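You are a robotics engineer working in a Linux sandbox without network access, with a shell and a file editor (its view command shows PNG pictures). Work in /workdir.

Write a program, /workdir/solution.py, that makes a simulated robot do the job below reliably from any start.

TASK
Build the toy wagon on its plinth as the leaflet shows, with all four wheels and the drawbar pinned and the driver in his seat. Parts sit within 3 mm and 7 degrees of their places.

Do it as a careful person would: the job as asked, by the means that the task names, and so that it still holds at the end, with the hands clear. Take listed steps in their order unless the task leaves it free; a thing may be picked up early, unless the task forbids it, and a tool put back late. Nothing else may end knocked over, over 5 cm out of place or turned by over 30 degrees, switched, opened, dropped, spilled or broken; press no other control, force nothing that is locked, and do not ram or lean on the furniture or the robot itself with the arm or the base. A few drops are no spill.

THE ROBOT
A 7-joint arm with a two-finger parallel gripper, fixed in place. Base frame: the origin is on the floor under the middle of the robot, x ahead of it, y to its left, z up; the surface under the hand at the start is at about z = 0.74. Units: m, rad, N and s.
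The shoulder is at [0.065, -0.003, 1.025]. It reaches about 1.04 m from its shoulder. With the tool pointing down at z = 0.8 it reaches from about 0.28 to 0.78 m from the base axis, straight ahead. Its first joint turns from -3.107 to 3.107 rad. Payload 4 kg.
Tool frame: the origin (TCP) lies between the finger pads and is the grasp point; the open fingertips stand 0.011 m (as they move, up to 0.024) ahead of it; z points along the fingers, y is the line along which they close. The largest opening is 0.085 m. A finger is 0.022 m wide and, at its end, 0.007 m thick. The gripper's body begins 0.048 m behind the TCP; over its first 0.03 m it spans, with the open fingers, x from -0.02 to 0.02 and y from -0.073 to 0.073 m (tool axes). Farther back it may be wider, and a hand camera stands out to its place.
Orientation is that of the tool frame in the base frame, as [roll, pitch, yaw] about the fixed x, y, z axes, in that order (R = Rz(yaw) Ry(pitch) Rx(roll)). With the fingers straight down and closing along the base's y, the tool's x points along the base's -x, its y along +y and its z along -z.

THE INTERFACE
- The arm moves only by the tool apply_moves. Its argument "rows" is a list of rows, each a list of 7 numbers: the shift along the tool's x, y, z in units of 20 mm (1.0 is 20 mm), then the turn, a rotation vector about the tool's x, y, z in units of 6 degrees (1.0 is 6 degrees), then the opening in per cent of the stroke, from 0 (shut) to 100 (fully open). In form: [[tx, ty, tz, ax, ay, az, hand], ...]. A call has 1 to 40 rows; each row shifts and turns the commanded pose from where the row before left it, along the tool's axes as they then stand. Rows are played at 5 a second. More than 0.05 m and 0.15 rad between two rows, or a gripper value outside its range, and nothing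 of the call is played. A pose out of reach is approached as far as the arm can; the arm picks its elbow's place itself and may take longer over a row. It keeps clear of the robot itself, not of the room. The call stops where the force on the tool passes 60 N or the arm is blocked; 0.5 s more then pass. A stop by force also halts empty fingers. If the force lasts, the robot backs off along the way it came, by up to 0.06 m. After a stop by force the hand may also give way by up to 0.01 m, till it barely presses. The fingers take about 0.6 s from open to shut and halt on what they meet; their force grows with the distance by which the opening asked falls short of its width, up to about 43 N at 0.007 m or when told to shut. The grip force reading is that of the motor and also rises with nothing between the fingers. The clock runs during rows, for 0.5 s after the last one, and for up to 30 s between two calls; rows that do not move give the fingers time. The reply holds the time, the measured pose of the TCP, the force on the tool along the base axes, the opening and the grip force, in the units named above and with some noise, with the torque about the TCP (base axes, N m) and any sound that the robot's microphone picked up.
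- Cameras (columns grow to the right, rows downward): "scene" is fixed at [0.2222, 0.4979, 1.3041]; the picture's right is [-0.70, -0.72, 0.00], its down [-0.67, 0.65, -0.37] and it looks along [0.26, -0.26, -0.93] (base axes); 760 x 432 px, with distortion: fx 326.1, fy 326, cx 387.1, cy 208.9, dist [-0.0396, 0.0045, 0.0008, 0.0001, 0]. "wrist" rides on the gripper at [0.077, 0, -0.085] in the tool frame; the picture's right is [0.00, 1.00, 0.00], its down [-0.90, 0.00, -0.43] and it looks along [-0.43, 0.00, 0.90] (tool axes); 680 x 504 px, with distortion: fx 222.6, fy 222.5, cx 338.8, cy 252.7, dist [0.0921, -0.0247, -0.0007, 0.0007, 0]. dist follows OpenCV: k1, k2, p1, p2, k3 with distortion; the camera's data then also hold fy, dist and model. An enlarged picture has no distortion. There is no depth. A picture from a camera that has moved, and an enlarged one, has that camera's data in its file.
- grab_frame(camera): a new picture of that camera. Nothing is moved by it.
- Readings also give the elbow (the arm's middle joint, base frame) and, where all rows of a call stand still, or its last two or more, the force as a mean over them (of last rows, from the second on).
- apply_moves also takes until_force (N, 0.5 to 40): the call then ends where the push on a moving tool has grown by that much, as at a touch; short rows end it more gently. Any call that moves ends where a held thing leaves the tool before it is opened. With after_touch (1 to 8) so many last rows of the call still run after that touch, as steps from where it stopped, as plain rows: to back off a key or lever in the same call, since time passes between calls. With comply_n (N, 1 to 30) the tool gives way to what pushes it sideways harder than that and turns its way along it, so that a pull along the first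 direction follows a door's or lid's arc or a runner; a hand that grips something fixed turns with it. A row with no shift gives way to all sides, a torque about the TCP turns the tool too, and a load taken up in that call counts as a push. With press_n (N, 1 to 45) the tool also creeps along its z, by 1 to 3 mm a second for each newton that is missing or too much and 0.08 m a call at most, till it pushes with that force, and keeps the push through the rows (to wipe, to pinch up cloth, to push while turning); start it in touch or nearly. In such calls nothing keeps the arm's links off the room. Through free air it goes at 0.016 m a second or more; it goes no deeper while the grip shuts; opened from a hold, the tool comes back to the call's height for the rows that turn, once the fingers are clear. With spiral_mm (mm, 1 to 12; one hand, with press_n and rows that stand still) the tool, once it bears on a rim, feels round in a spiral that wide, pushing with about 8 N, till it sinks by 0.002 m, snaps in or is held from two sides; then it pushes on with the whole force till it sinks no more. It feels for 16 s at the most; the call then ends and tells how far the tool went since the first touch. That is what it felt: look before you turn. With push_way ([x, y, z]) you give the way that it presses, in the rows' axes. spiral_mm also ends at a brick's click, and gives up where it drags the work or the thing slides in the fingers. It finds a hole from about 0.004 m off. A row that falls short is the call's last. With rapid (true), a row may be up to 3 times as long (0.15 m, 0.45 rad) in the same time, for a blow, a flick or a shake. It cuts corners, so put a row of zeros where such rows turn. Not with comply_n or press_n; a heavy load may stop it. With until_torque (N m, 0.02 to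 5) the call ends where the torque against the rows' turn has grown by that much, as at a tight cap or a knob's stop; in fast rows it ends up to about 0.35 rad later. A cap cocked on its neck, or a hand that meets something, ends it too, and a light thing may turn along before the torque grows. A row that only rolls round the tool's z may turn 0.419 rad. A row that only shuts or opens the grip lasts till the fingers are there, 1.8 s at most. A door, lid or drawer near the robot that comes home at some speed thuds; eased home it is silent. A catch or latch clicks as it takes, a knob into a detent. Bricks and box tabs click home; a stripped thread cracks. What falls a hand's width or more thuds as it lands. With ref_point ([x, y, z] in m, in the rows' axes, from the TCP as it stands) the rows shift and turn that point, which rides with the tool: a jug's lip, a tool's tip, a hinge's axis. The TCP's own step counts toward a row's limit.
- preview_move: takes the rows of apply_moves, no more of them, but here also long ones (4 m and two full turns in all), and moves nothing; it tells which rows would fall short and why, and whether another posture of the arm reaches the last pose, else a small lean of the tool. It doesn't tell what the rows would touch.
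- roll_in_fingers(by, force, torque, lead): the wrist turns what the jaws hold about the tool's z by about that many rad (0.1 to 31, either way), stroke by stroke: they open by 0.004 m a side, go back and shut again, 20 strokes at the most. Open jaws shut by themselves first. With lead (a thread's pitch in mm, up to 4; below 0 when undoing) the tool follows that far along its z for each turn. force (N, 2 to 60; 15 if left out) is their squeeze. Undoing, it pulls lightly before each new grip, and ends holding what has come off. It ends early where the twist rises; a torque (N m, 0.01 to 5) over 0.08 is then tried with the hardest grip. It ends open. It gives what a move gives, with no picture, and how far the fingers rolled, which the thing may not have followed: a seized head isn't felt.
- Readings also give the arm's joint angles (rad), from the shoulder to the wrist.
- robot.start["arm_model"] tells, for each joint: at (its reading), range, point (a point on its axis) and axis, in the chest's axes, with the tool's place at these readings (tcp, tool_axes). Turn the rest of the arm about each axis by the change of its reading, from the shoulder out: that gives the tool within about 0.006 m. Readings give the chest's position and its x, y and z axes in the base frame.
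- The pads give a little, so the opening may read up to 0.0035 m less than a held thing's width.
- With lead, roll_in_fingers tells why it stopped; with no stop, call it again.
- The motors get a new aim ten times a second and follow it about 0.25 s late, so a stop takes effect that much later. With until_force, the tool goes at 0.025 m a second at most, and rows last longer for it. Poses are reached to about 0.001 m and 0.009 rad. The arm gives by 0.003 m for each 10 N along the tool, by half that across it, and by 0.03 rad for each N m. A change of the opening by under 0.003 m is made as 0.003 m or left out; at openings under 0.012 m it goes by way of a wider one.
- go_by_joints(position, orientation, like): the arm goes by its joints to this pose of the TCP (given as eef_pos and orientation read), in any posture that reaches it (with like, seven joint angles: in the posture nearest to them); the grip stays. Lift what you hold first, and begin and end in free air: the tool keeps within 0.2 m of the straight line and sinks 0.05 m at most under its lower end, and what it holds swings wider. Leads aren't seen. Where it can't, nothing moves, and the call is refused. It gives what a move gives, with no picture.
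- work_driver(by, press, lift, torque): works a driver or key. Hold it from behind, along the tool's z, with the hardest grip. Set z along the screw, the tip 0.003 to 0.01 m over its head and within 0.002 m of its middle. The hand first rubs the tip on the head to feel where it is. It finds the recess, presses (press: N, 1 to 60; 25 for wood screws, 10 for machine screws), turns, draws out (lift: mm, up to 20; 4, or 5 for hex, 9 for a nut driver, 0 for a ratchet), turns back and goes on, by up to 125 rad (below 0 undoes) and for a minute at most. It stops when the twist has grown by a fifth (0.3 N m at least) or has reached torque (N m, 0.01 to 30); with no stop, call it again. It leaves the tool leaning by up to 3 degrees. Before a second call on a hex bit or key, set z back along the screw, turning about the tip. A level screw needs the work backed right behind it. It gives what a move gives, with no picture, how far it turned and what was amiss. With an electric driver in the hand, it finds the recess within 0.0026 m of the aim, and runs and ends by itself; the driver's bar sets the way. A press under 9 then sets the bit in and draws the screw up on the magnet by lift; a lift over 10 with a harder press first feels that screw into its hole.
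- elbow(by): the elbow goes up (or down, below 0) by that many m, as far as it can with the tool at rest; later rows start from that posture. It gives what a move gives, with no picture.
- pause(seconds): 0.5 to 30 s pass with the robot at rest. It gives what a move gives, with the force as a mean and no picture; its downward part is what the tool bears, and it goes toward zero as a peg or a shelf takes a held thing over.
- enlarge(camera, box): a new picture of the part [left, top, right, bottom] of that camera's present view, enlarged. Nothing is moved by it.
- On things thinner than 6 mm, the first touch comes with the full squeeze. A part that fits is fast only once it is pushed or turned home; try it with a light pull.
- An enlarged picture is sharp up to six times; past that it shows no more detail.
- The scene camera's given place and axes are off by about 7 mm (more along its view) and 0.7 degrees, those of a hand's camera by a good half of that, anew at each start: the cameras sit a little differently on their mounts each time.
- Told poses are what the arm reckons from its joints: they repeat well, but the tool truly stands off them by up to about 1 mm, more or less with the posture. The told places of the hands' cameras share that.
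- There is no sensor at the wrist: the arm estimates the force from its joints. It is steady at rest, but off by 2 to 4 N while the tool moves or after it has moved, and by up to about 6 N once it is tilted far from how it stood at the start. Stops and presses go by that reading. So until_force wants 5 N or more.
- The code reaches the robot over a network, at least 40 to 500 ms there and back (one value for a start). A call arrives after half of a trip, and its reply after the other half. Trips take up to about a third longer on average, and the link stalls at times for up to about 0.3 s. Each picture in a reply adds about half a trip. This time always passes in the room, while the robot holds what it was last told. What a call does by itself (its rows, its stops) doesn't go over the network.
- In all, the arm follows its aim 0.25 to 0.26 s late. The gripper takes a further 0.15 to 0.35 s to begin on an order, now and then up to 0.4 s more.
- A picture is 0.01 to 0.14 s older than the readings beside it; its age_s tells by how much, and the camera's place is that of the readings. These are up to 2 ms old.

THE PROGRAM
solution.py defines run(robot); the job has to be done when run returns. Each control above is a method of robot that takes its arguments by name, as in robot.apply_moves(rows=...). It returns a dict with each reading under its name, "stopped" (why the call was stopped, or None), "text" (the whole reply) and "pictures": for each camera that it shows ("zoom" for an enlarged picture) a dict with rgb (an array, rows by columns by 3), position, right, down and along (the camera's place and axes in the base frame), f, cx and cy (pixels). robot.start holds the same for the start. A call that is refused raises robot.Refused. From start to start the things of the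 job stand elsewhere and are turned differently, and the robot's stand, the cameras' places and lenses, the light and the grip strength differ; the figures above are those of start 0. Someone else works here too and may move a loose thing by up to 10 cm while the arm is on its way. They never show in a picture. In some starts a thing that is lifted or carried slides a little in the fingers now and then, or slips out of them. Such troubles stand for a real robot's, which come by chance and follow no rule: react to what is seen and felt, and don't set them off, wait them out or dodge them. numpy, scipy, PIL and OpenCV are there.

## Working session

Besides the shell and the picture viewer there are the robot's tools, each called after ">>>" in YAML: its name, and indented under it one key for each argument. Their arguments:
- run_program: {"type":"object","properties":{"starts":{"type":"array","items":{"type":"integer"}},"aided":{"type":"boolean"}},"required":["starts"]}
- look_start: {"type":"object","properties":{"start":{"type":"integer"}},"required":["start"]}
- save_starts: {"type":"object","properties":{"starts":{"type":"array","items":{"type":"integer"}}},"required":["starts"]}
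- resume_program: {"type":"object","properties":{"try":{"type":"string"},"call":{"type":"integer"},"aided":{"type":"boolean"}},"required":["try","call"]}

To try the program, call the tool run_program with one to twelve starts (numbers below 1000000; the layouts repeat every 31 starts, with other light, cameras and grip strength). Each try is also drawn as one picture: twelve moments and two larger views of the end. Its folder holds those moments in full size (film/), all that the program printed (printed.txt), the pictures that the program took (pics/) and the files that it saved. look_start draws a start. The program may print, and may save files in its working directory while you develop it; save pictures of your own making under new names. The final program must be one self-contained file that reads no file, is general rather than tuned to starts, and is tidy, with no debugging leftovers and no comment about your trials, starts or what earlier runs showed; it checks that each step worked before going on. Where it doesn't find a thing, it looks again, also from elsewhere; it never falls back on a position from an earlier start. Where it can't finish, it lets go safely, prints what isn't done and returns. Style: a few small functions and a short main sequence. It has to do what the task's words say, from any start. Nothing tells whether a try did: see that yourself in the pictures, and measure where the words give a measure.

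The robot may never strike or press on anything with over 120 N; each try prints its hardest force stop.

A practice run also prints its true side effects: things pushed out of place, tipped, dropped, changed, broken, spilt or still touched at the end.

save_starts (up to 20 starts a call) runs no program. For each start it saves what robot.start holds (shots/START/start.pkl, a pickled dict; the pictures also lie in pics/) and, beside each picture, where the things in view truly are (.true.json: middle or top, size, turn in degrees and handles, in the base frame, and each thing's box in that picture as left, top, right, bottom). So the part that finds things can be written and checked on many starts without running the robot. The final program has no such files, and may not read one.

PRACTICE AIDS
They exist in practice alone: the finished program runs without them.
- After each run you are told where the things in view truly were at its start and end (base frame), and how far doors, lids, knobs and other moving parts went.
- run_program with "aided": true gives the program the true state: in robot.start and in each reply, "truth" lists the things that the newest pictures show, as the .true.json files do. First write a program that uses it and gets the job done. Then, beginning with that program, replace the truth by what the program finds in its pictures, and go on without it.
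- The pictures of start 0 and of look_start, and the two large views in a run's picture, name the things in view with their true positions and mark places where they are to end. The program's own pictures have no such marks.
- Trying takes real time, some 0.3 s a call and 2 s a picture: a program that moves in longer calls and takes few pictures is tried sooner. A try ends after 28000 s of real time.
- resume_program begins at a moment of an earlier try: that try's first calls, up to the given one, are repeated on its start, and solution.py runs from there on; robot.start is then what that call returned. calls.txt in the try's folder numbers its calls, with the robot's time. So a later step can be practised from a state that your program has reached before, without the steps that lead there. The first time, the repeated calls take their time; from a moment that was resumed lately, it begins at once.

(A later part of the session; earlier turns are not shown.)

>>> run_program:
  starts: [16,17,2,3,24,7,8,11,13,14,15,23]
  aided: true

```text
start 16: the program ran to its end; ended at 1795 s after 742 calls; force stops 0; side effects: none; picture: runs/031_start16/film.png
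truly, at the start (base frame, m): wooden linchpin middle [0.433, 0.594, 0.759], turned -31.0 degrees; wooden linchpin middle [0.796, 0.098, 0.759], turned 43.0 degrees; wooden linchpin middle [0.562, 0.148, 0.759], turned -180.0 degrees; wagon wheel middle [0.388, 0.493, 0.783], turned 49.0 degrees; wagon wheel middle [0.447, 0.561, 0.783], turned 49.0 degrees; wagon wheel middle [0.684, 0.239, 0.783], turned 49.0 degrees; wagon wheel middle [0.742, 0.307, 0.783], turned 49.0 degrees; turned stake middle [0.282, 0.599, 0.789], turned -41.0 degrees; turned stake middle [0.311, 0.633, 0.789], turned -41.0 degrees; turned stake middle [0.316, 0.57, 0.789], turned -41.0 degrees; turned stake middle [0.345, 0.604, 0.789], turned -41.0 degrees; side rail middle [0.904, 0.165, 0.757], turned 169.0 degrees; side rail middle [0.76, 0.196, 0.757], turned -97.0 degrees; drawbar middle [0.494, 0.26, 0.757], turned -149.0 degrees; wagon seat middle [0.656, 0.293, 0.773], turned 96.0 degrees; toy driver middle [0.401, 0.319, 0.778], turned -168.0 degrees
truly, at the end (base frame, m): wooden linchpin middle [0.55, 0.501, 0.79], turned 85.0 degrees; wooden linchpin middle [0.587, 0.307, 0.79], turned 149.0 degrees; wooden linchpin middle [0.469, 0.407, 0.79], turned -116.0 degrees; wooden linchpin middle [0.594, 0.34, 0.759], turned -175.0 degrees; wooden linchpin middle [0.673, 0.405, 0.757], turned -38.0 degrees; wagon wheel middle [0.482, 0.397, 0.787], turned -131.0 degrees; wagon wheel middle [0.563, 0.49, 0.787], turned 49.0 degrees; wagon wheel middle [0.654, 0.412, 0.787], turned 49.0 degrees; wagon wheel middle [0.574, 0.318, 0.787], turned 49.0 degrees; turned stake middle [0.281, 0.599, 0.789], turned -41.0 degrees; turned stake middle [0.31, 0.633, 0.789], turned -41.0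 degrees; turned stake middle [0.315, 0.569, 0.789], turned -41.0 degrees; turned stake middle [0.344, 0.603, 0.789], turned -41.0 degrees; side rail middle [0.903, 0.164, 0.757], turned 169.0 degrees; side rail middle [0.759, 0.195, 0.757], turned -97.0 degrees; drawbar middle [0.485, 0.307, 0.792], turned -41.0 degrees
594:Setback: no way is found to take the linchpin | 620:Setback: no way is found to take the linchpin | 640:Setback: no way is found to take the linchpin | 661:Setback: no way is found to take the linchpin | 682:Setback: no way is found to take the linchpin | 702:Setback: no way is found to take the linchpin | 722:Setback: no way is found to take the linchpin | 742:Setback: no way is found to take the linchpin | 742:WATCHDOG setbacks | 742 calls 2308s cpu 234s

start 17: the program ran to its end; ended at 1937 s after 809 calls; force stops 0; side effects: none; picture: runs/031_start17/film.png
truly, at the start (base frame, m): wooden linchpin middle [0.214, 0.546, 0.759], turned 146.0 degrees; wooden linchpin middle [0.256, 0.765, 0.759], turned -97.0 degrees; wooden linchpin middle [0.185, 0.765, 0.759], turned 30.0 degrees; wooden linchpin middle [0.334, 0.267, 0.759], turned 74.0 degrees; wagon wheel middle [0.282, 0.535, 0.783], turned 43.0 degrees; wagon wheel middle [0.347, 0.596, 0.783], turned 43.0 degrees; wagon wheel middle [0.549, 0.251, 0.783], turned 43.0 degrees; wagon wheel middle [0.615, 0.313, 0.783], turned 43.0 degrees; turned stake middle [0.187, 0.651, 0.789], turned -47.0 degrees; turned stake middle [0.22, 0.682, 0.789], turned -47.0 degrees; turned stake middle [0.218, 0.619, 0.789], turned -47.0 degrees; turned stake middle [0.251, 0.65, 0.789], turned -47.0 degrees; side rail middle [0.584, 0.391, 0.757], turned -74.0 degrees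; side rail middle [0.713, 0.245, 0.757], turned 3.0 degrees; drawbar middle [0.078, 0.667, 0.757], turned -47.0 degrees; wagon seat middle [0.606, 0.149, 0.773], turned 161.0 degrees
truly, at the end (base frame, m): wooden linchpin middle [0.355, 0.442, 0.79], turned 82.0 degrees; wooden linchpin middle [0.39, 0.367, 0.812], turned 44.0 degrees; wooden linchpin middle [0.552, 0.414, 0.79], turned -76.0 degrees; wooden linchpin middle [0.462, 0.329, 0.79], turned -36.0 degrees; wooden linchpin middle [0.445, 0.527, 0.79], turned -57.0 degrees; wagon wheel middle [0.367, 0.429, 0.787], turned -137.0 degrees; wagon wheel middle [0.457, 0.515, 0.787], turned -137.0 degrees; wagon wheel middle [0.45, 0.342, 0.787], turned 43.0 degrees; wagon wheel middle [0.54, 0.427, 0.787], turned 43.0 degrees; turned stake middle [0.429, 0.443, 0.837], turned -77.0 degrees; turned stake middle [0.467, 0.402, 0.837], turned -1.0 degrees; turned stake middle [0.533, 0.464, 0.837], turned -77.0 degrees; turned stake middle [0.494, 0.504, 0.837], turned -62.0 degrees; side rail middle [0.462, 0.474, 0.864], turned -47.0 degrees; side rail middle [0.5, 0.433, 0.864], turned -46.0 degrees; drawbar middle [0.361, 0.341, 0.792], turned -47.0 degrees
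421:Setback: the fingers have missed the linchpin | 448:Setback: the fingers have missed the linchpin | 736:Setback: the driver does not go in | 809:The wagon is built. | 809 calls 2567s cpu 127s

start 2: the program ran to its end; ended at 1521 s after 646 calls; force stops 0; side effects: none; picture: runs/031_start2/film.png
truly, at the start (base frame, m): wooden linchpin middle [0.091, 0.427, 0.759], turned 34.0 degrees; wooden linchpin middle [0.158, 0.541, 0.759], turned -101.0 degrees; wooden linchpin middle [0.142, 0.353, 0.759], turned 153.0 degrees; wooden linchpin middle [0.576, 0.15, 0.759], turned -170.0 degrees; wooden linchpin middle [0.357, 0.306, 0.759], turned 23.0 degrees; wagon wheel middle [0.234, 0.502, 0.783], turned 50.0 degrees; wagon wheel middle [0.292, 0.57, 0.783], turned 50.0 degrees; wagon wheel middle [0.532, 0.25, 0.783], turned 50.0 degrees; wagon wheel middle [0.59, 0.319, 0.783], turned 50.0 degrees; turned stake middle [0.127, 0.607, 0.789], turned -40.0 degrees; turned stake middle [0.156, 0.641, 0.789], turned -40.0 degrees; turned stake middle [0.161, 0.578, 0.789], turned -40.0 degrees; turned stake middle [0.19, 0.612, 0.789], turned -40.0 degrees; side rail middle [0.675, 0.32, 0.757], turned -66.0 degrees; side rail middle [0.696, 0.159, 0.757], turned 116.0 degrees; drawbar middle [0.19, 0.686, 0.757], turned -126.0 degrees
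truly, at the end (base frame, m): wooden linchpin middle [0.317, 0.418, 0.79], turned -119.0 degrees; wooden linchpin middle [0.396, 0.513, 0.79], turned -98.0 degrees; wagon wheel middle [0.33, 0.407, 0.787], turned 50.0 degrees; wagon wheel middle [0.41, 0.502, 0.787], turned 50.0 degrees; wagon wheel middle [0.423, 0.329, 0.787], turned 50.0 degrees; wagon wheel middle [0.502, 0.425, 0.787], turned -130.0 degrees; turned stake middle [0.389, 0.428, 0.837], turned -57.0 degrees; turned stake middle [0.286, 0.525, 0.76], turned -128.0 degrees; turned stake middle [0.49, 0.461, 0.837], turned -85.0 degrees; turned stake middle [0.447, 0.497, 0.837], turned -71.0 degrees; side rail middle [0.675, 0.32, 0.757], turned -66.0 degrees; side rail middle [0.696, 0.159, 0.757], turned 116.0 degrees; drawbar middle [0.334, 0.318, 0.792], turned -40.0 degrees; wagon seat middle [0.238, 0.341, 0.767], turned 20.0 degrees; toy driver middle [0.463, 0.208, 0.778], turned 39.0 degrees; toy wagon leaflet middle [0.344, 0.775, 0.873], turned -42.0 degrees
221:Setback: things have moved at the linchpin | 255:Setback: the linchpin has slipped out of the fingers | 395:Astray [ 39.  24.   2. 121.  -2.  35.  44.] [-161. -149.    9.] [-204.  -67.   28.] [-21.  32.   0. 110.   0.  38.  21.] | 396:Setback: the seat has slipped out of the fingers | 460:Setback: the fingers have missed the linchpin | 571:Setback: the stake has slipped out of the fingers | 610:Setback: the fingers meet something on their way to the stake | 628:Setback: no way is found to take the stake | 646:Setback: no way is found to take the stake | 646:WATCHDOG setbacks | 646 calls 2197s cpu 135s

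start 3: the program ran to its end; ended at 1478 s after 659 calls; force stops 0; side effects: none; picture: runs/031_start3/film.png
truly, at the start (base frame, m): wooden linchpin middle [0.271, 0.577, 0.759], turned -2.0 degrees; wooden linchpin middle [0.358, 0.492, 0.759], turned -129.0 degrees; wooden linchpin middle [0.484, 0.265, 0.759], turned -104.0 degrees; wooden linchpin middle [0.469, 0.17, 0.759], turned -111.0 degrees; wooden linchpin middle [0.863, 0.152, 0.757], turned 119.0 degrees; wagon wheel middle [0.449, 0.448, 0.783], turned 38.0 degrees; wagon wheel middle [0.519, 0.504, 0.783], turned 38.0 degrees; wagon wheel middle [0.69, 0.142, 0.783], turned 38.0 degrees; wagon wheel middle [0.761, 0.198, 0.783], turned 38.0 degrees; turned stake middle [0.365, 0.573, 0.789], turned -52.0 degrees; turned stake middle [0.4, 0.601, 0.789], turned -52.0 degrees; turned stake middle [0.392, 0.538, 0.789], turned -52.0 degrees; turned stake middle [0.428, 0.565, 0.789], turned -52.0 degrees; side rail middle [0.625, -0.024, 0.757], turned 45.0 degrees; side rail middle [0.833, 0.06, 0.757], turned 109.0 degrees; drawbar middle [0.579, 0.436, 0.757], turned -32.0 degrees
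truly, at the end (base frame, m): wooden linchpin middle [0.513, 0.349, 0.79], turned 71.0 degrees; wooden linchpin middle [0.541, 0.272, 0.812], turned 64.0 degrees; wooden linchpin middle [0.61, 0.426, 0.79], turned 82.0 degrees; wooden linchpin middle [0.707, 0.305, 0.79], turned 96.0 degrees; wooden linchpin middle [0.61, 0.228, 0.79], turned 93.0 degrees; wagon wheel middle [0.524, 0.336, 0.787], turned 38.0 degrees; wagon wheel middle [0.621, 0.413, 0.787], turned 39.0 degrees; wagon wheel middle [0.696, 0.318, 0.787], turned 38.0 degrees; wagon wheel middle [0.599, 0.241, 0.787], turned 38.0 degrees; turned stake middle [0.587, 0.344, 0.837], turned -97.0 degrees; turned stake middle [0.621, 0.3, 0.837], turned 24.0 degrees; turned stake middle [0.692, 0.356, 0.837], turned -96.0 degrees; turned stake middle [0.657, 0.4, 0.837], turned -83.0 degrees; side rail middle [0.622, 0.372, 0.864], turned 128.0 degrees; side rail middle [0.657, 0.328, 0.864], turned 128.0 degrees; drawbar middle [0.51, 0.248, 0.792], turned -52.0 degrees
406:Setback: the linchpin has slipped out of the fingers | 659:The wagon is built. | 659 calls 2081s cpu 112s

start 24: the program ran to its end; ended at 1611 s after 689 calls; force stops 0; side effects: none; picture: runs/031_start24/film.png
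truly, at the start (base frame, m): wooden linchpin middle [0.523, 0.414, 0.759], turned 114.0 degrees; wooden linchpin middle [0.351, 0.55, 0.759], turned 82.0 degrees; wooden linchpin middle [0.34, 0.625, 0.759], turned 148.0 degrees; wooden linchpin middle [0.689, 0.081, 0.759], turned -108.0 degrees; wooden linchpin middle [0.764, -0.003, 0.759], turned 156.0 degrees; wagon wheel middle [0.375, 0.376, 0.783], turned 41.0 degrees; wagon wheel middle [0.443, 0.435, 0.783], turned 41.0 degrees; wagon wheel middle [0.63, 0.081, 0.783], turned 41.0 degrees; wagon wheel middle [0.698, 0.14, 0.783], turned 41.0 degrees; turned stake middle [0.285, 0.497, 0.789], turned -49.0 degrees; turned stake middle [0.319, 0.526, 0.789], turned -49.0 degrees; turned stake middle [0.315, 0.463, 0.789], turned -49.0 degrees; turned stake middle [0.349, 0.492, 0.789], turned -49.0 degrees; side rail middle [0.437, 0.19, 0.757], turned -152.0 degrees; side rail middle [0.8, -0.056, 0.757], turned -68.0 degrees; drawbar middle [0.326, 0.275, 0.757], turned -49.0 degrees
truly, at the end (base frame, m): wooden linchpin middle [0.475, 0.205, 0.812], turned -131.0 degrees; wooden linchpin middle [0.444, 0.28, 0.79], turned -37.0 degrees; wooden linchpin middle [0.545, 0.163, 0.79], turned 76.0 degrees; wooden linchpin middle [0.537, 0.361, 0.79], turned 76.0 degrees; wooden linchpin middle [0.639, 0.244, 0.79], turned 6.0 degrees; wagon wheel middle [0.455, 0.267, 0.787], turned -140.0 degrees; wagon wheel middle [0.549, 0.348, 0.787], turned -139.0 degrees; wagon wheel middle [0.534, 0.176, 0.787], turned 41.0 degrees; wagon wheel middle [0.628, 0.257, 0.787], turned -139.0 degrees; turned stake middle [0.554, 0.236, 0.837], turned -100.0 degrees; turned stake middle [0.517, 0.278, 0.837],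 turned -98.0 degrees; turned stake middle [0.622, 0.295, 0.837], turned -82.0 degrees; turned stake middle [0.585, 0.337, 0.837], turned -96.0 degrees; side rail middle [0.551, 0.308, 0.864], turned -50.0 degrees; side rail middle [0.588, 0.265, 0.864], turned -50.0 degrees; drawbar middle [0.446, 0.178, 0.792], turned -48.0 degrees
433:Setback: the fingers have missed the linchpin | 689:The wagon is built. | 689 calls 2170s cpu 90s

start 7: the program ran to its end; ended at 1425 s after 683 calls; force stops 0; side effects: none; picture: runs/031_start7/film.png
truly, at the start (base frame, m): wooden linchpin middle [0.774, 0.129, 0.759], turned -173.0 degrees; wooden linchpin middle [0.435, 0.325, 0.759], turned 121.0 degrees; wagon wheel middle [0.347, 0.532, 0.783], turned 41.0 degrees; wagon wheel middle [0.415, 0.591, 0.783], turned 41.0 degrees; wagon wheel middle [0.604, 0.238, 0.783], turned 41.0 degrees; wagon wheel middle [0.671, 0.297, 0.783], turned 41.0 degrees; turned stake middle [0.257, 0.652, 0.789], turned -49.0 degrees; turned stake middle [0.291, 0.682, 0.789], turned -49.0 degrees; turned stake middle [0.286, 0.618, 0.789], turned -49.0 degrees; turned stake middle [0.32, 0.648, 0.789], turned -49.0 degrees; side rail middle [0.565, 0.319, 0.757], turned 68.0 degrees; side rail middle [0.705, 0.057, 0.757], turned -75.0 degrees; drawbar middle [0.304, 0.409, 0.757], turned -83.0 degrees; wagon seat middle [0.33, 0.282, 0.773], turned 135.0 degrees; toy driver middle [0.507, 0.219, 0.778], turned -118.0 degrees
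truly, at the end (base frame, m): wooden linchpin middle [0.448, 0.36, 0.812], turned 129.0 degrees; wooden linchpin middle [0.51, 0.517, 0.79], turned 89.0 degrees; wooden linchpin middle [0.611, 0.401, 0.79], turned 57.0 degrees; wooden linchpin middle [0.518, 0.319, 0.79], turned -67.0 degrees; wooden linchpin middle [0.416, 0.436, 0.79], turned -83.0 degrees; wagon wheel middle [0.428, 0.423, 0.787], turned 41.0 degrees; wagon wheel middle [0.521, 0.505, 0.787], turned 41.0 degrees; wagon wheel middle [0.507, 0.332, 0.787], turned 41.0 degrees; wagon wheel middle [0.6, 0.414, 0.787], turned 41.0 degrees; turned stake middle [0.526, 0.392, 0.837], turned -109.0 degrees; turned stake middle [0.489, 0.434, 0.837], turned -80.0 degrees; turned stake middle [0.594, 0.451, 0.837], turned -19.0 degrees; turned stake middle [0.557, 0.493, 0.837], turned -60.0 degrees; side rail middle [0.524, 0.463, 0.864], turned 131.0 degrees; side rail middle [0.56, 0.421, 0.864], turned -49.0 degrees; drawbar middle [0.418, 0.335, 0.792], turned -49.0 degrees
329:Setback: the fingers have missed the linchpin | 683:The wagon is built. | 683 calls 2041s cpu 94s

start 8: the program ran to its end; ended at 2650 s after 1101 calls; force stops 0; side effects: none; picture: runs/031_start8/film.png
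truly, at the start (base frame, m): wooden linchpin middle [0.285, 0.734, 0.759], turned 44.0 degrees; wooden linchpin middle [0.273, 0.554, 0.759], turned -80.0 degrees; wooden linchpin middle [0.639, 0.066, 0.759], turned -107.0 degrees; wooden linchpin middle [0.676, 0.092, 0.759], turned 110.0 degrees; wagon wheel middle [0.323, 0.526, 0.783], turned 42.0 degrees; wagon wheel middle [0.39, 0.586, 0.783], turned 42.0 degrees; wagon wheel middle [0.584, 0.236, 0.783], turned 42.0 degrees; wagon wheel middle [0.651, 0.296, 0.783], turned 42.0 degrees; turned stake middle [0.231, 0.645, 0.789], turned -48.0 degrees; turned stake middle [0.265, 0.675, 0.789], turned -48.0 degrees; turned stake middle [0.261, 0.612, 0.789], turned -48.0 degrees; turned stake middle [0.295, 0.642, 0.789], turned -48.0 degrees; side rail middle [0.516, 0.298, 0.757], turned 125.0 degrees; side rail middle [0.8, 0.172, 0.757], turned 63.0 degrees; drawbar middle [0.228, 0.442, 0.757], turned 64.0 degrees; wagon seat middle [0.328, 0.298, 0.773], turned -67.0 degrees
truly, at the end (base frame, m): wooden linchpin middle [0.511, 0.538, 0.79], turned 102.0 degrees; wooden linchpin middle [0.425, 0.45, 0.806], turned 59.0 degrees; wagon wheel middle [0.436, 0.439, 0.803], turned -135.0 degrees; wagon wheel middle [0.523, 0.526, 0.787], turned -135.0 degrees; turned stake middle [0.493, 0.458, 0.851], turned -81.0 degrees; side rail middle [0.456, 0.429, 0.868], turned 133.0 degrees; side rail middle [0.644, 0.507, 0.745], turned -58.0 degrees; drawbar middle [0.435, 0.35, 0.817], turned -44.0 degrees; wagon seat middle [0.472, 0.197, 0.776], turned -48.0 degrees; toy driver middle [0.281, 0.345, 0.778], turned -111.0 degrees; toy wagon leaflet middle [0.473, 0.787, 0.873], turned -47.0 degrees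; wagon chassis middle [0.523, 0.44, 0.803], turned -45.0 degrees; grey jig board middle [0.447, 0.375, 0.765], turned -48.0 degrees
ack: no spare stake is to be seen | 817:Astray [ 43.  64. -11.  32.  10.  84.  -7.] [89. 14. 41.] [91. 16. 57.] [ 3. 63.  0. 37.  0. 80. -3.] | 818:Astray [ 42.  64. -11.  34.  10.  82.  -6.] [89. 14. 41.] [92. 12. 54.] [ 3. 63.  0. 37.  0. 80. -3.] | 821:Astray [45. 62.  1. 34.  1. 83. -5.] [89. 14. 41.] [89.  8. 61.] [ 3. 63.  0. 37.  0. 80. -3.] | 821:Setback: the arm does not get where it should | 822:Astray [ 84.  25.   2.  80.   8.  62. -42.] [-150.  315.  215.] [-155.  310.  208.] [ 43.  27.   0.  76.  11.  66. -46.] | 866:Astray [ 48.  56.  10.  51.  -8.  54. -28.] [146.   1.  48.] [151.   1.  59.] [  3.  56.   0.  53.   2.  53. -34.] | 869:Astray [ 36.  56. -20.  48.  21.  76. 109.] [ 77. -25.  97.] [ 70. -25.  80.] [  2.  53.   0.  47.   4.  75. 117.] | 871:Setback: things have moved at the stake | 946:Astray [ 34.  48.  -8.  70.   9.  44. -32.] [ 86. -79.  45.] [ 90. -80.  58.] [ -4.  48.   0.  71.   3.  43. -28.] | 947:Astray [ 34.  48.  -7.  70.  10.  43. -32.] [ 86. -79.  45.] [ 90. -81.  57.] [ -4.  48.   0.  71.   3.  43. -28.] | 950:Astray [ 41.  47.   6.  70.  -6.  43. -21.] [ 86. -79.  45.] [ 91. -76.  57.] [ -4.  48.   0.  71.   3.  43. -28.] | 950:Setback: the arm does not get where it should | 1085:Astray [ 58.  55.  34.  58. -29.  74. -45.] [37. -4. 49.] [34.  4. 50.] [  2.  53.   0.  57.   0.  70. -62.] | 1089:Astray [ 47.  41.  19.  83. -14.  58. -45.] [-67. -64.  49.] [-65. -74.  47.] [ -4.  40.   0.  84.   0.  56. -56.] | 1101:WATCHDOG calls or time | 1101 calls 3406s cpu 524s

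start 11: the program ran to its end; ended at 1555 s after 729 calls; force stops 0; side effects: none; picture: runs/031_start11/film.png
truly, at the start (base frame, m): wooden linchpin middle [0.237, 0.631, 0.759], turned 101.0 degrees; wooden linchpin middle [0.119, 0.569, 0.759], turned -3.0 degrees; wooden linchpin middle [0.324, 0.103, 0.759], turned 84.0 degrees; wooden linchpin middle [0.345, 0.067, 0.755], turned -45.0 degrees; wagon wheel middle [0.255, 0.428, 0.783], turned 43.0 degrees; wagon wheel middle [0.321, 0.489, 0.783], turned 43.0 degrees; wagon wheel middle [0.52, 0.141, 0.783], turned 43.0 degrees; wagon wheel middle [0.586, 0.202, 0.783], turned 43.0 degrees; turned stake middle [0.162, 0.546, 0.789], turned -47.0 degrees; turned stake middle [0.195, 0.576, 0.789], turned -47.0 degrees; turned stake middle [0.192, 0.513, 0.789], turned -47.0 degrees; turned stake middle [0.225, 0.543, 0.789], turned -47.0 degrees; side rail middle [0.554, -0.052, 0.757], turned 120.0 degrees; side rail middle [0.452, 0.202, 0.757], turned -39.0 degrees; drawbar middle [0.189, 0.266, 0.757], turned -124.0 degrees; wagon seat middle [0.709, 0.033, 0.773], turned -141.0 degrees
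truly, at the end (base frame, m): wooden linchpin middle [0.327, 0.334, 0.79], turned -81.0 degrees; wooden linchpin middle [0.361, 0.259, 0.813], turned 22.0 degrees; wooden linchpin middle [0.418, 0.419, 0.79], turned -58.0 degrees; wooden linchpin middle [0.523, 0.305, 0.79], turned 54.0 degrees; wooden linchpin middle [0.433, 0.221, 0.79], turned -80.0 degrees; wagon wheel middle [0.338, 0.322, 0.787], turned 43.0 degrees; wagon wheel middle [0.429, 0.407, 0.787], turned 43.0 degrees; wagon wheel middle [0.421, 0.233, 0.787], turned -137.0 degrees; wagon wheel middle [0.512, 0.318, 0.787], turned -137.0 degrees; turned stake middle [0.439, 0.294, 0.837], turned -109.0 degrees; turned stake middle [0.4, 0.335, 0.837], turned -78.0 degrees; turned stake middle [0.504, 0.355, 0.837], turned -93.0 degrees; turned stake middle [0.466, 0.396, 0.837], turned -78.0 degrees; side rail middle [0.472, 0.325, 0.864], turned 133.0 degrees; side rail middle [0.433, 0.366, 0.864], turned 133.0 degrees; drawbar middle [0.333, 0.233, 0.792], turned -47.0 degrees
448:Setback: the drawbar has slipped out of the fingers | 729:The wagon is built. | 729 calls 2262s cpu 125s

start 13: the program ran to its end; ended at 1565 s after 685 calls; force stops 0; side effects: none; picture: runs/031_start13/film.png
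truly, at the start (base frame, m): wooden linchpin middle [0.043, 0.473, 0.759], turned 157.0 degrees; wooden linchpin middle [0.237, 0.239, 0.759], turned -42.0 degrees; wooden linchpin middle [0.168, 0.69, 0.759], turned 44.0 degrees; wooden linchpin middle [0.257, 0.2, 0.759], turned -42.0 degrees; wagon wheel middle [0.261, 0.464, 0.783], turned 41.0 degrees; wagon wheel middle [0.329, 0.524, 0.783], turned 41.0 degrees; wagon wheel middle [0.518, 0.17, 0.783], turned 41.0 degrees; wagon wheel middle [0.586, 0.23, 0.783], turned 41.0 degrees; turned stake middle [0.171, 0.585, 0.789], turned -49.0 degrees; turned stake middle [0.205, 0.614, 0.789], turned -49.0 degrees; turned stake middle [0.201, 0.551, 0.789], turned -49.0 degrees; turned stake middle [0.235, 0.58, 0.789], turned -49.0 degrees; side rail middle [0.585, 0.296, 0.757], turned -49.0 degrees; side rail middle [0.568, -0.031, 0.757], turned 79.0 degrees; drawbar middle [0.308, 0.414, 0.757], turned 130.0 degrees; wagon seat middle [0.442, 0.183, 0.773], turned -12.0 degrees
truly, at the end (base frame, m): wooden linchpin middle [0.526, 0.333, 0.79], turned 75.0 degrees; wooden linchpin middle [0.331, 0.37, 0.79], turned -130.0 degrees; wooden linchpin middle [0.425, 0.451, 0.79], turned 54.0 degrees; wooden linchpin middle [0.362, 0.294, 0.812], turned -8.0 degrees; wooden linchpin middle [0.432, 0.252, 0.79], turned 7.0 degrees; wagon wheel middle [0.342, 0.357, 0.787], turned 41.0 degrees; wagon wheel middle [0.436, 0.437, 0.787], turned -139.0 degrees; wagon wheel middle [0.421, 0.266, 0.787], turned 41.0 degrees; wagon wheel middle [0.515, 0.346, 0.787], turned -139.0 degrees; turned stake middle [0.441, 0.325, 0.837], turned -61.0 degrees; turned stake middle [0.405, 0.367, 0.837], turned -79.0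 degrees; turned stake middle [0.509, 0.384, 0.837], turned -79.0 degrees; turned stake middle [0.473, 0.426, 0.837], turned -80.0 degrees; side rail middle [0.439, 0.397, 0.864], turned -49.0 degrees; side rail middle [0.475, 0.355, 0.864], turned 131.0 degrees; drawbar middle [0.332, 0.269, 0.792], turned -49.0 degrees
685:The wagon is built. | 685 calls 2373s cpu 96s

start 14: the program ran to its end; ended at 1665 s after 674 calls; force stops 0; side effects: none; picture: runs/031_start14/film.png
truly, at the start (base frame, m): wooden linchpin middle [0.356, 0.236, 0.759], turned -52.0 degrees; wooden linchpin middle [0.242, 0.289, 0.759], turned -28.0 degrees; wooden linchpin middle [0.391, 0.565, 0.759], turned -23.0 degrees; wooden linchpin middle [0.712, 0.143, 0.759], turned 74.0 degrees; wooden linchpin middle [0.435, 0.082, 0.763], turned -152.0 degrees; wagon wheel middle [0.334, 0.43, 0.783], turned 47.0 degrees; wagon wheel middle [0.395, 0.496, 0.783], turned 47.0 degrees; wagon wheel middle [0.618, 0.164, 0.783], turned 47.0 degrees; wagon wheel middle [0.68, 0.229, 0.783], turned 47.0 degrees; turned stake middle [0.232, 0.541, 0.789], turned -43.0 degrees; turned stake middle [0.263, 0.574, 0.789], turned -43.0 degrees; turned stake middle [0.265, 0.51, 0.789], turned -43.0 degrees; turned stake middle [0.295, 0.543, 0.789], turned -43.0 degrees; side rail middle [0.552, 0.055, 0.757], turned -56.0 degrees; side rail middle [0.51, 0.229, 0.757], turned 145.0 degrees; drawbar middle [0.407, 0.377, 0.757], turned -59.0 degrees
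truly, at the end (base frame, m): wooden linchpin middle [0.412, 0.343, 0.79], turned -121.0 degrees; wooden linchpin middle [0.525, 0.237, 0.79], turned 145.0 degrees; wooden linchpin middle [0.61, 0.327, 0.79], turned -98.0 degrees; wooden linchpin middle [0.451, 0.271, 0.812], turned 73.0 degrees; wooden linchpin middle [0.497, 0.433, 0.79], turned 104.0 degrees; wagon wheel middle [0.425, 0.331, 0.787], turned 47.0 degrees; wagon wheel middle [0.509, 0.422, 0.787], turned -133.0 degrees; wagon wheel middle [0.512, 0.249, 0.787], turned -133.0 degrees; wagon wheel middle [0.597, 0.339, 0.787], turned -133.0 degrees; turned stake middle [0.526, 0.31, 0.837], turned -73.0 degrees; turned stake middle [0.485, 0.348, 0.837], turned -88.0 degrees; turned stake middle [0.588, 0.376, 0.837], turned -74.0 degrees; turned stake middle [0.547, 0.414, 0.837], turned -88.0 degrees; side rail middle [0.557, 0.344, 0.864], turned -43.0 degrees; side rail middle [0.516, 0.382, 0.864], turned 137.0 degrees; drawbar middle [0.424, 0.242, 0.792], turned -43.0 degrees
674:The wagon is built. | 674 calls 2414s cpu 82s

start 15: the program ran to its end; ended at 1354 s after 643 calls; force stops 0; side effects: none; picture: runs/031_start15/film.png
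truly, at the start (base frame, m): wooden linchpin middle [0.653, -0.16, 0.759], turned -28.0 degrees; wooden linchpin middle [0.77, -0.254, 0.759], turned 138.0 degrees; wooden linchpin middle [0.286, -0.339, 0.763], turned -155.0 degrees; wagon wheel middle [0.556, -0.339, 0.783], turned -48.0 degrees; wagon wheel middle [0.617, -0.406, 0.783], turned -48.0 degrees; wagon wheel middle [0.267, -0.601, 0.783], turned -48.0 degrees; wagon wheel middle [0.328, -0.668, 0.783], turned -48.0 degrees; turned stake middle [0.675, -0.247, 0.789], turned -138.0 degrees; turned stake middle [0.705, -0.28, 0.789], turned -138.0 degrees; turned stake middle [0.642, -0.277, 0.789], turned -138.0 degrees; turned stake middle [0.672, -0.31, 0.789], turned -138.0 degrees; side rail middle [0.28, -0.675, 0.757], turned 47.0 degrees; side rail middle [0.226, -0.793, 0.757], turned -135.0 degrees; drawbar middle [0.536, -0.428, 0.757], turned 77.0 degrees; wagon seat middle [0.295, -0.544, 0.773], turned 89.0 degrees; toy driver middle [0.077, -0.66, 0.778], turned -161.0 degrees
truly, at the end (base frame, m): wooden linchpin middle [0.463, -0.41, 0.79], turned -6.0 degrees; wooden linchpin middle [0.347, -0.513, 0.79], turned -173.0 degrees; wooden linchpin middle [0.387, -0.443, 0.812], turned -139.0 degrees; wooden linchpin middle [0.545, -0.503, 0.79], turned -14.0 degrees; wooden linchpin middle [0.43, -0.606, 0.79], turned -146.0 degrees; wagon wheel middle [0.45, -0.422, 0.787], turned 132.0 degrees; wagon wheel middle [0.532, -0.514, 0.787], turned -48.0 degrees; wagon wheel middle [0.359, -0.503, 0.787], turned -48.0 degrees; wagon wheel middle [0.442, -0.594, 0.787], turned -48.0 degrees; turned stake middle [0.462, -0.484, 0.837], turned 177.0 degrees; turned stake middle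 [0.42, -0.521, 0.837], turned -123.0 degrees; turned stake middle [0.48, -0.588, 0.837], turned 176.0 degrees; turned stake middle [0.522, -0.551, 0.837], turned -152.0 degrees; side rail middle [0.45, -0.554, 0.864], turned 42.0 degrees; side rail middle [0.492, -0.517, 0.864], turned -138.0 degrees; drawbar middle [0.361, -0.413, 0.792], turned -138.0 degrees
643:The wagon is built. | 643 calls 1994s cpu 94s

start 23: the program ran to its end; ended at 1461 s after 676 calls; force stops 0; side effects: none; picture: runs/031_start23/film.png
truly, at the start (base frame, m): wooden linchpin middle [0.001, 0.419, 0.759], turned -142.0 degrees; wooden linchpin middle [0.139, 0.415, 0.759], turned -10.0 degrees; wooden linchpin middle [-0.006, 0.644, 0.757], turned -139.0 degrees; wooden linchpin middle [0.564, 0.086, 0.759], turned -88.0 degrees; wooden linchpin middle [0.461, 0.067, 0.759], turned -97.0 degrees; wagon wheel middle [0.174, 0.509, 0.783], turned 50.0 degrees; wagon wheel middle [0.231, 0.578, 0.783], turned 50.0 degrees; wagon wheel middle [0.474, 0.26, 0.783], turned 50.0 degrees; wagon wheel middle [0.532, 0.33, 0.783], turned 50.0 degrees; turned stake middle [0.065, 0.613, 0.789], turned -40.0 degrees; turned stake middle [0.094, 0.648, 0.789], turned -40.0 degrees; turned stake middle [0.1, 0.584, 0.789], turned -40.0 degrees; turned stake middle [0.129, 0.619, 0.789], turned -40.0 degrees; side rail middle [0.651, 0.151, 0.757], turned -16.0 degrees; side rail middle [0.632, 0.341, 0.757], turned -26.0 degrees; drawbar middle [0.187, 0.366, 0.757], turned -24.0 degrees
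truly, at the end (base frame, m): wooden linchpin middle [0.257, 0.426, 0.79], turned 174.0 degrees; wooden linchpin middle [0.336, 0.521, 0.79], turned 63.0 degrees; wooden linchpin middle [0.3, 0.356, 0.812], turned 113.0 degrees; wooden linchpin middle [0.455, 0.422, 0.79], turned -118.0 degrees; wooden linchpin middle [0.376, 0.327, 0.79], turned -96.0 degrees; wagon wheel middle [0.27, 0.415, 0.787], turned -130.0 degrees; wagon wheel middle [0.349, 0.51, 0.787], turned -130.0 degrees; wagon wheel middle [0.363, 0.338, 0.787], turned -130.0 degrees; wagon wheel middle [0.442, 0.434, 0.787], turned 50.0 degrees; turned stake middle [0.372, 0.4, 0.837], turned -70.0 degrees; turned stake middle [0.329, 0.436, 0.837], turned -69.0 degrees; turned stake middle [0.43, 0.469, 0.837], turned -70.0 degrees; turned stake middle [0.387, 0.505, 0.837], turned -70.0 degrees; side rail middle [0.401, 0.435, 0.864], turned -40.0 degrees; side rail middle [0.359, 0.47, 0.864], turned -40.0 degrees; drawbar middle [0.275, 0.326, 0.792], turned -40.0 degrees
676:The wagon is built. | 676 calls 2124s cpu 85s
```

```bash
cd /workdir && ls && wc -l src/*.py && cat tmp/lg.sh && ls runs | tail -15
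```

```text
build.sh
data
lib.py
pics
runs
shots
solution.py
src
start0
tmp
   102 src/10_geometry.py
   174 src/20_shapes.py
   187 src/25_kit.py
   220 src/30_vision.py
   156 src/40_arm.py
    53 src/45_wagon.py
   222 src/50_bench.py
   230 src/60_plan.py
   448 src/70_work.py
     6 src/dev_late.py
    67 src/dev_log.py
    15 src/dev_push.py
    19 src/dev_survey.py
    19 src/dev_x.py
  1918 total
#!/bin/bash
# lg.sh run from to : log lines without survey noise
awk -v a=${2:-0} -v b=${3:-9999} '$1>=a && $1<=b' /workdir/runs/$1/log.txt | awk '{c[$1]++; L[NR]=$0; N[NR]=$1} END{for(i=1;i<=NR;i++) if(c[N[i]]<20 || L[i] !~ /host|examine|blob/) print L[i]}' | grep -v -E "${4:-zzzz}" | sed -E 's/ +/ /g; s/\.0\b//g; s/\[ /[/g; s/the force on the tool.*/force/' | cut -c1-170
028_start24
029_start24
030_start24
031_start11
031_start13
031_start14
031_start15
031_start16
031_start17
031_start2
031_start23
031_start24
031_start3
031_start7
031_start8
```

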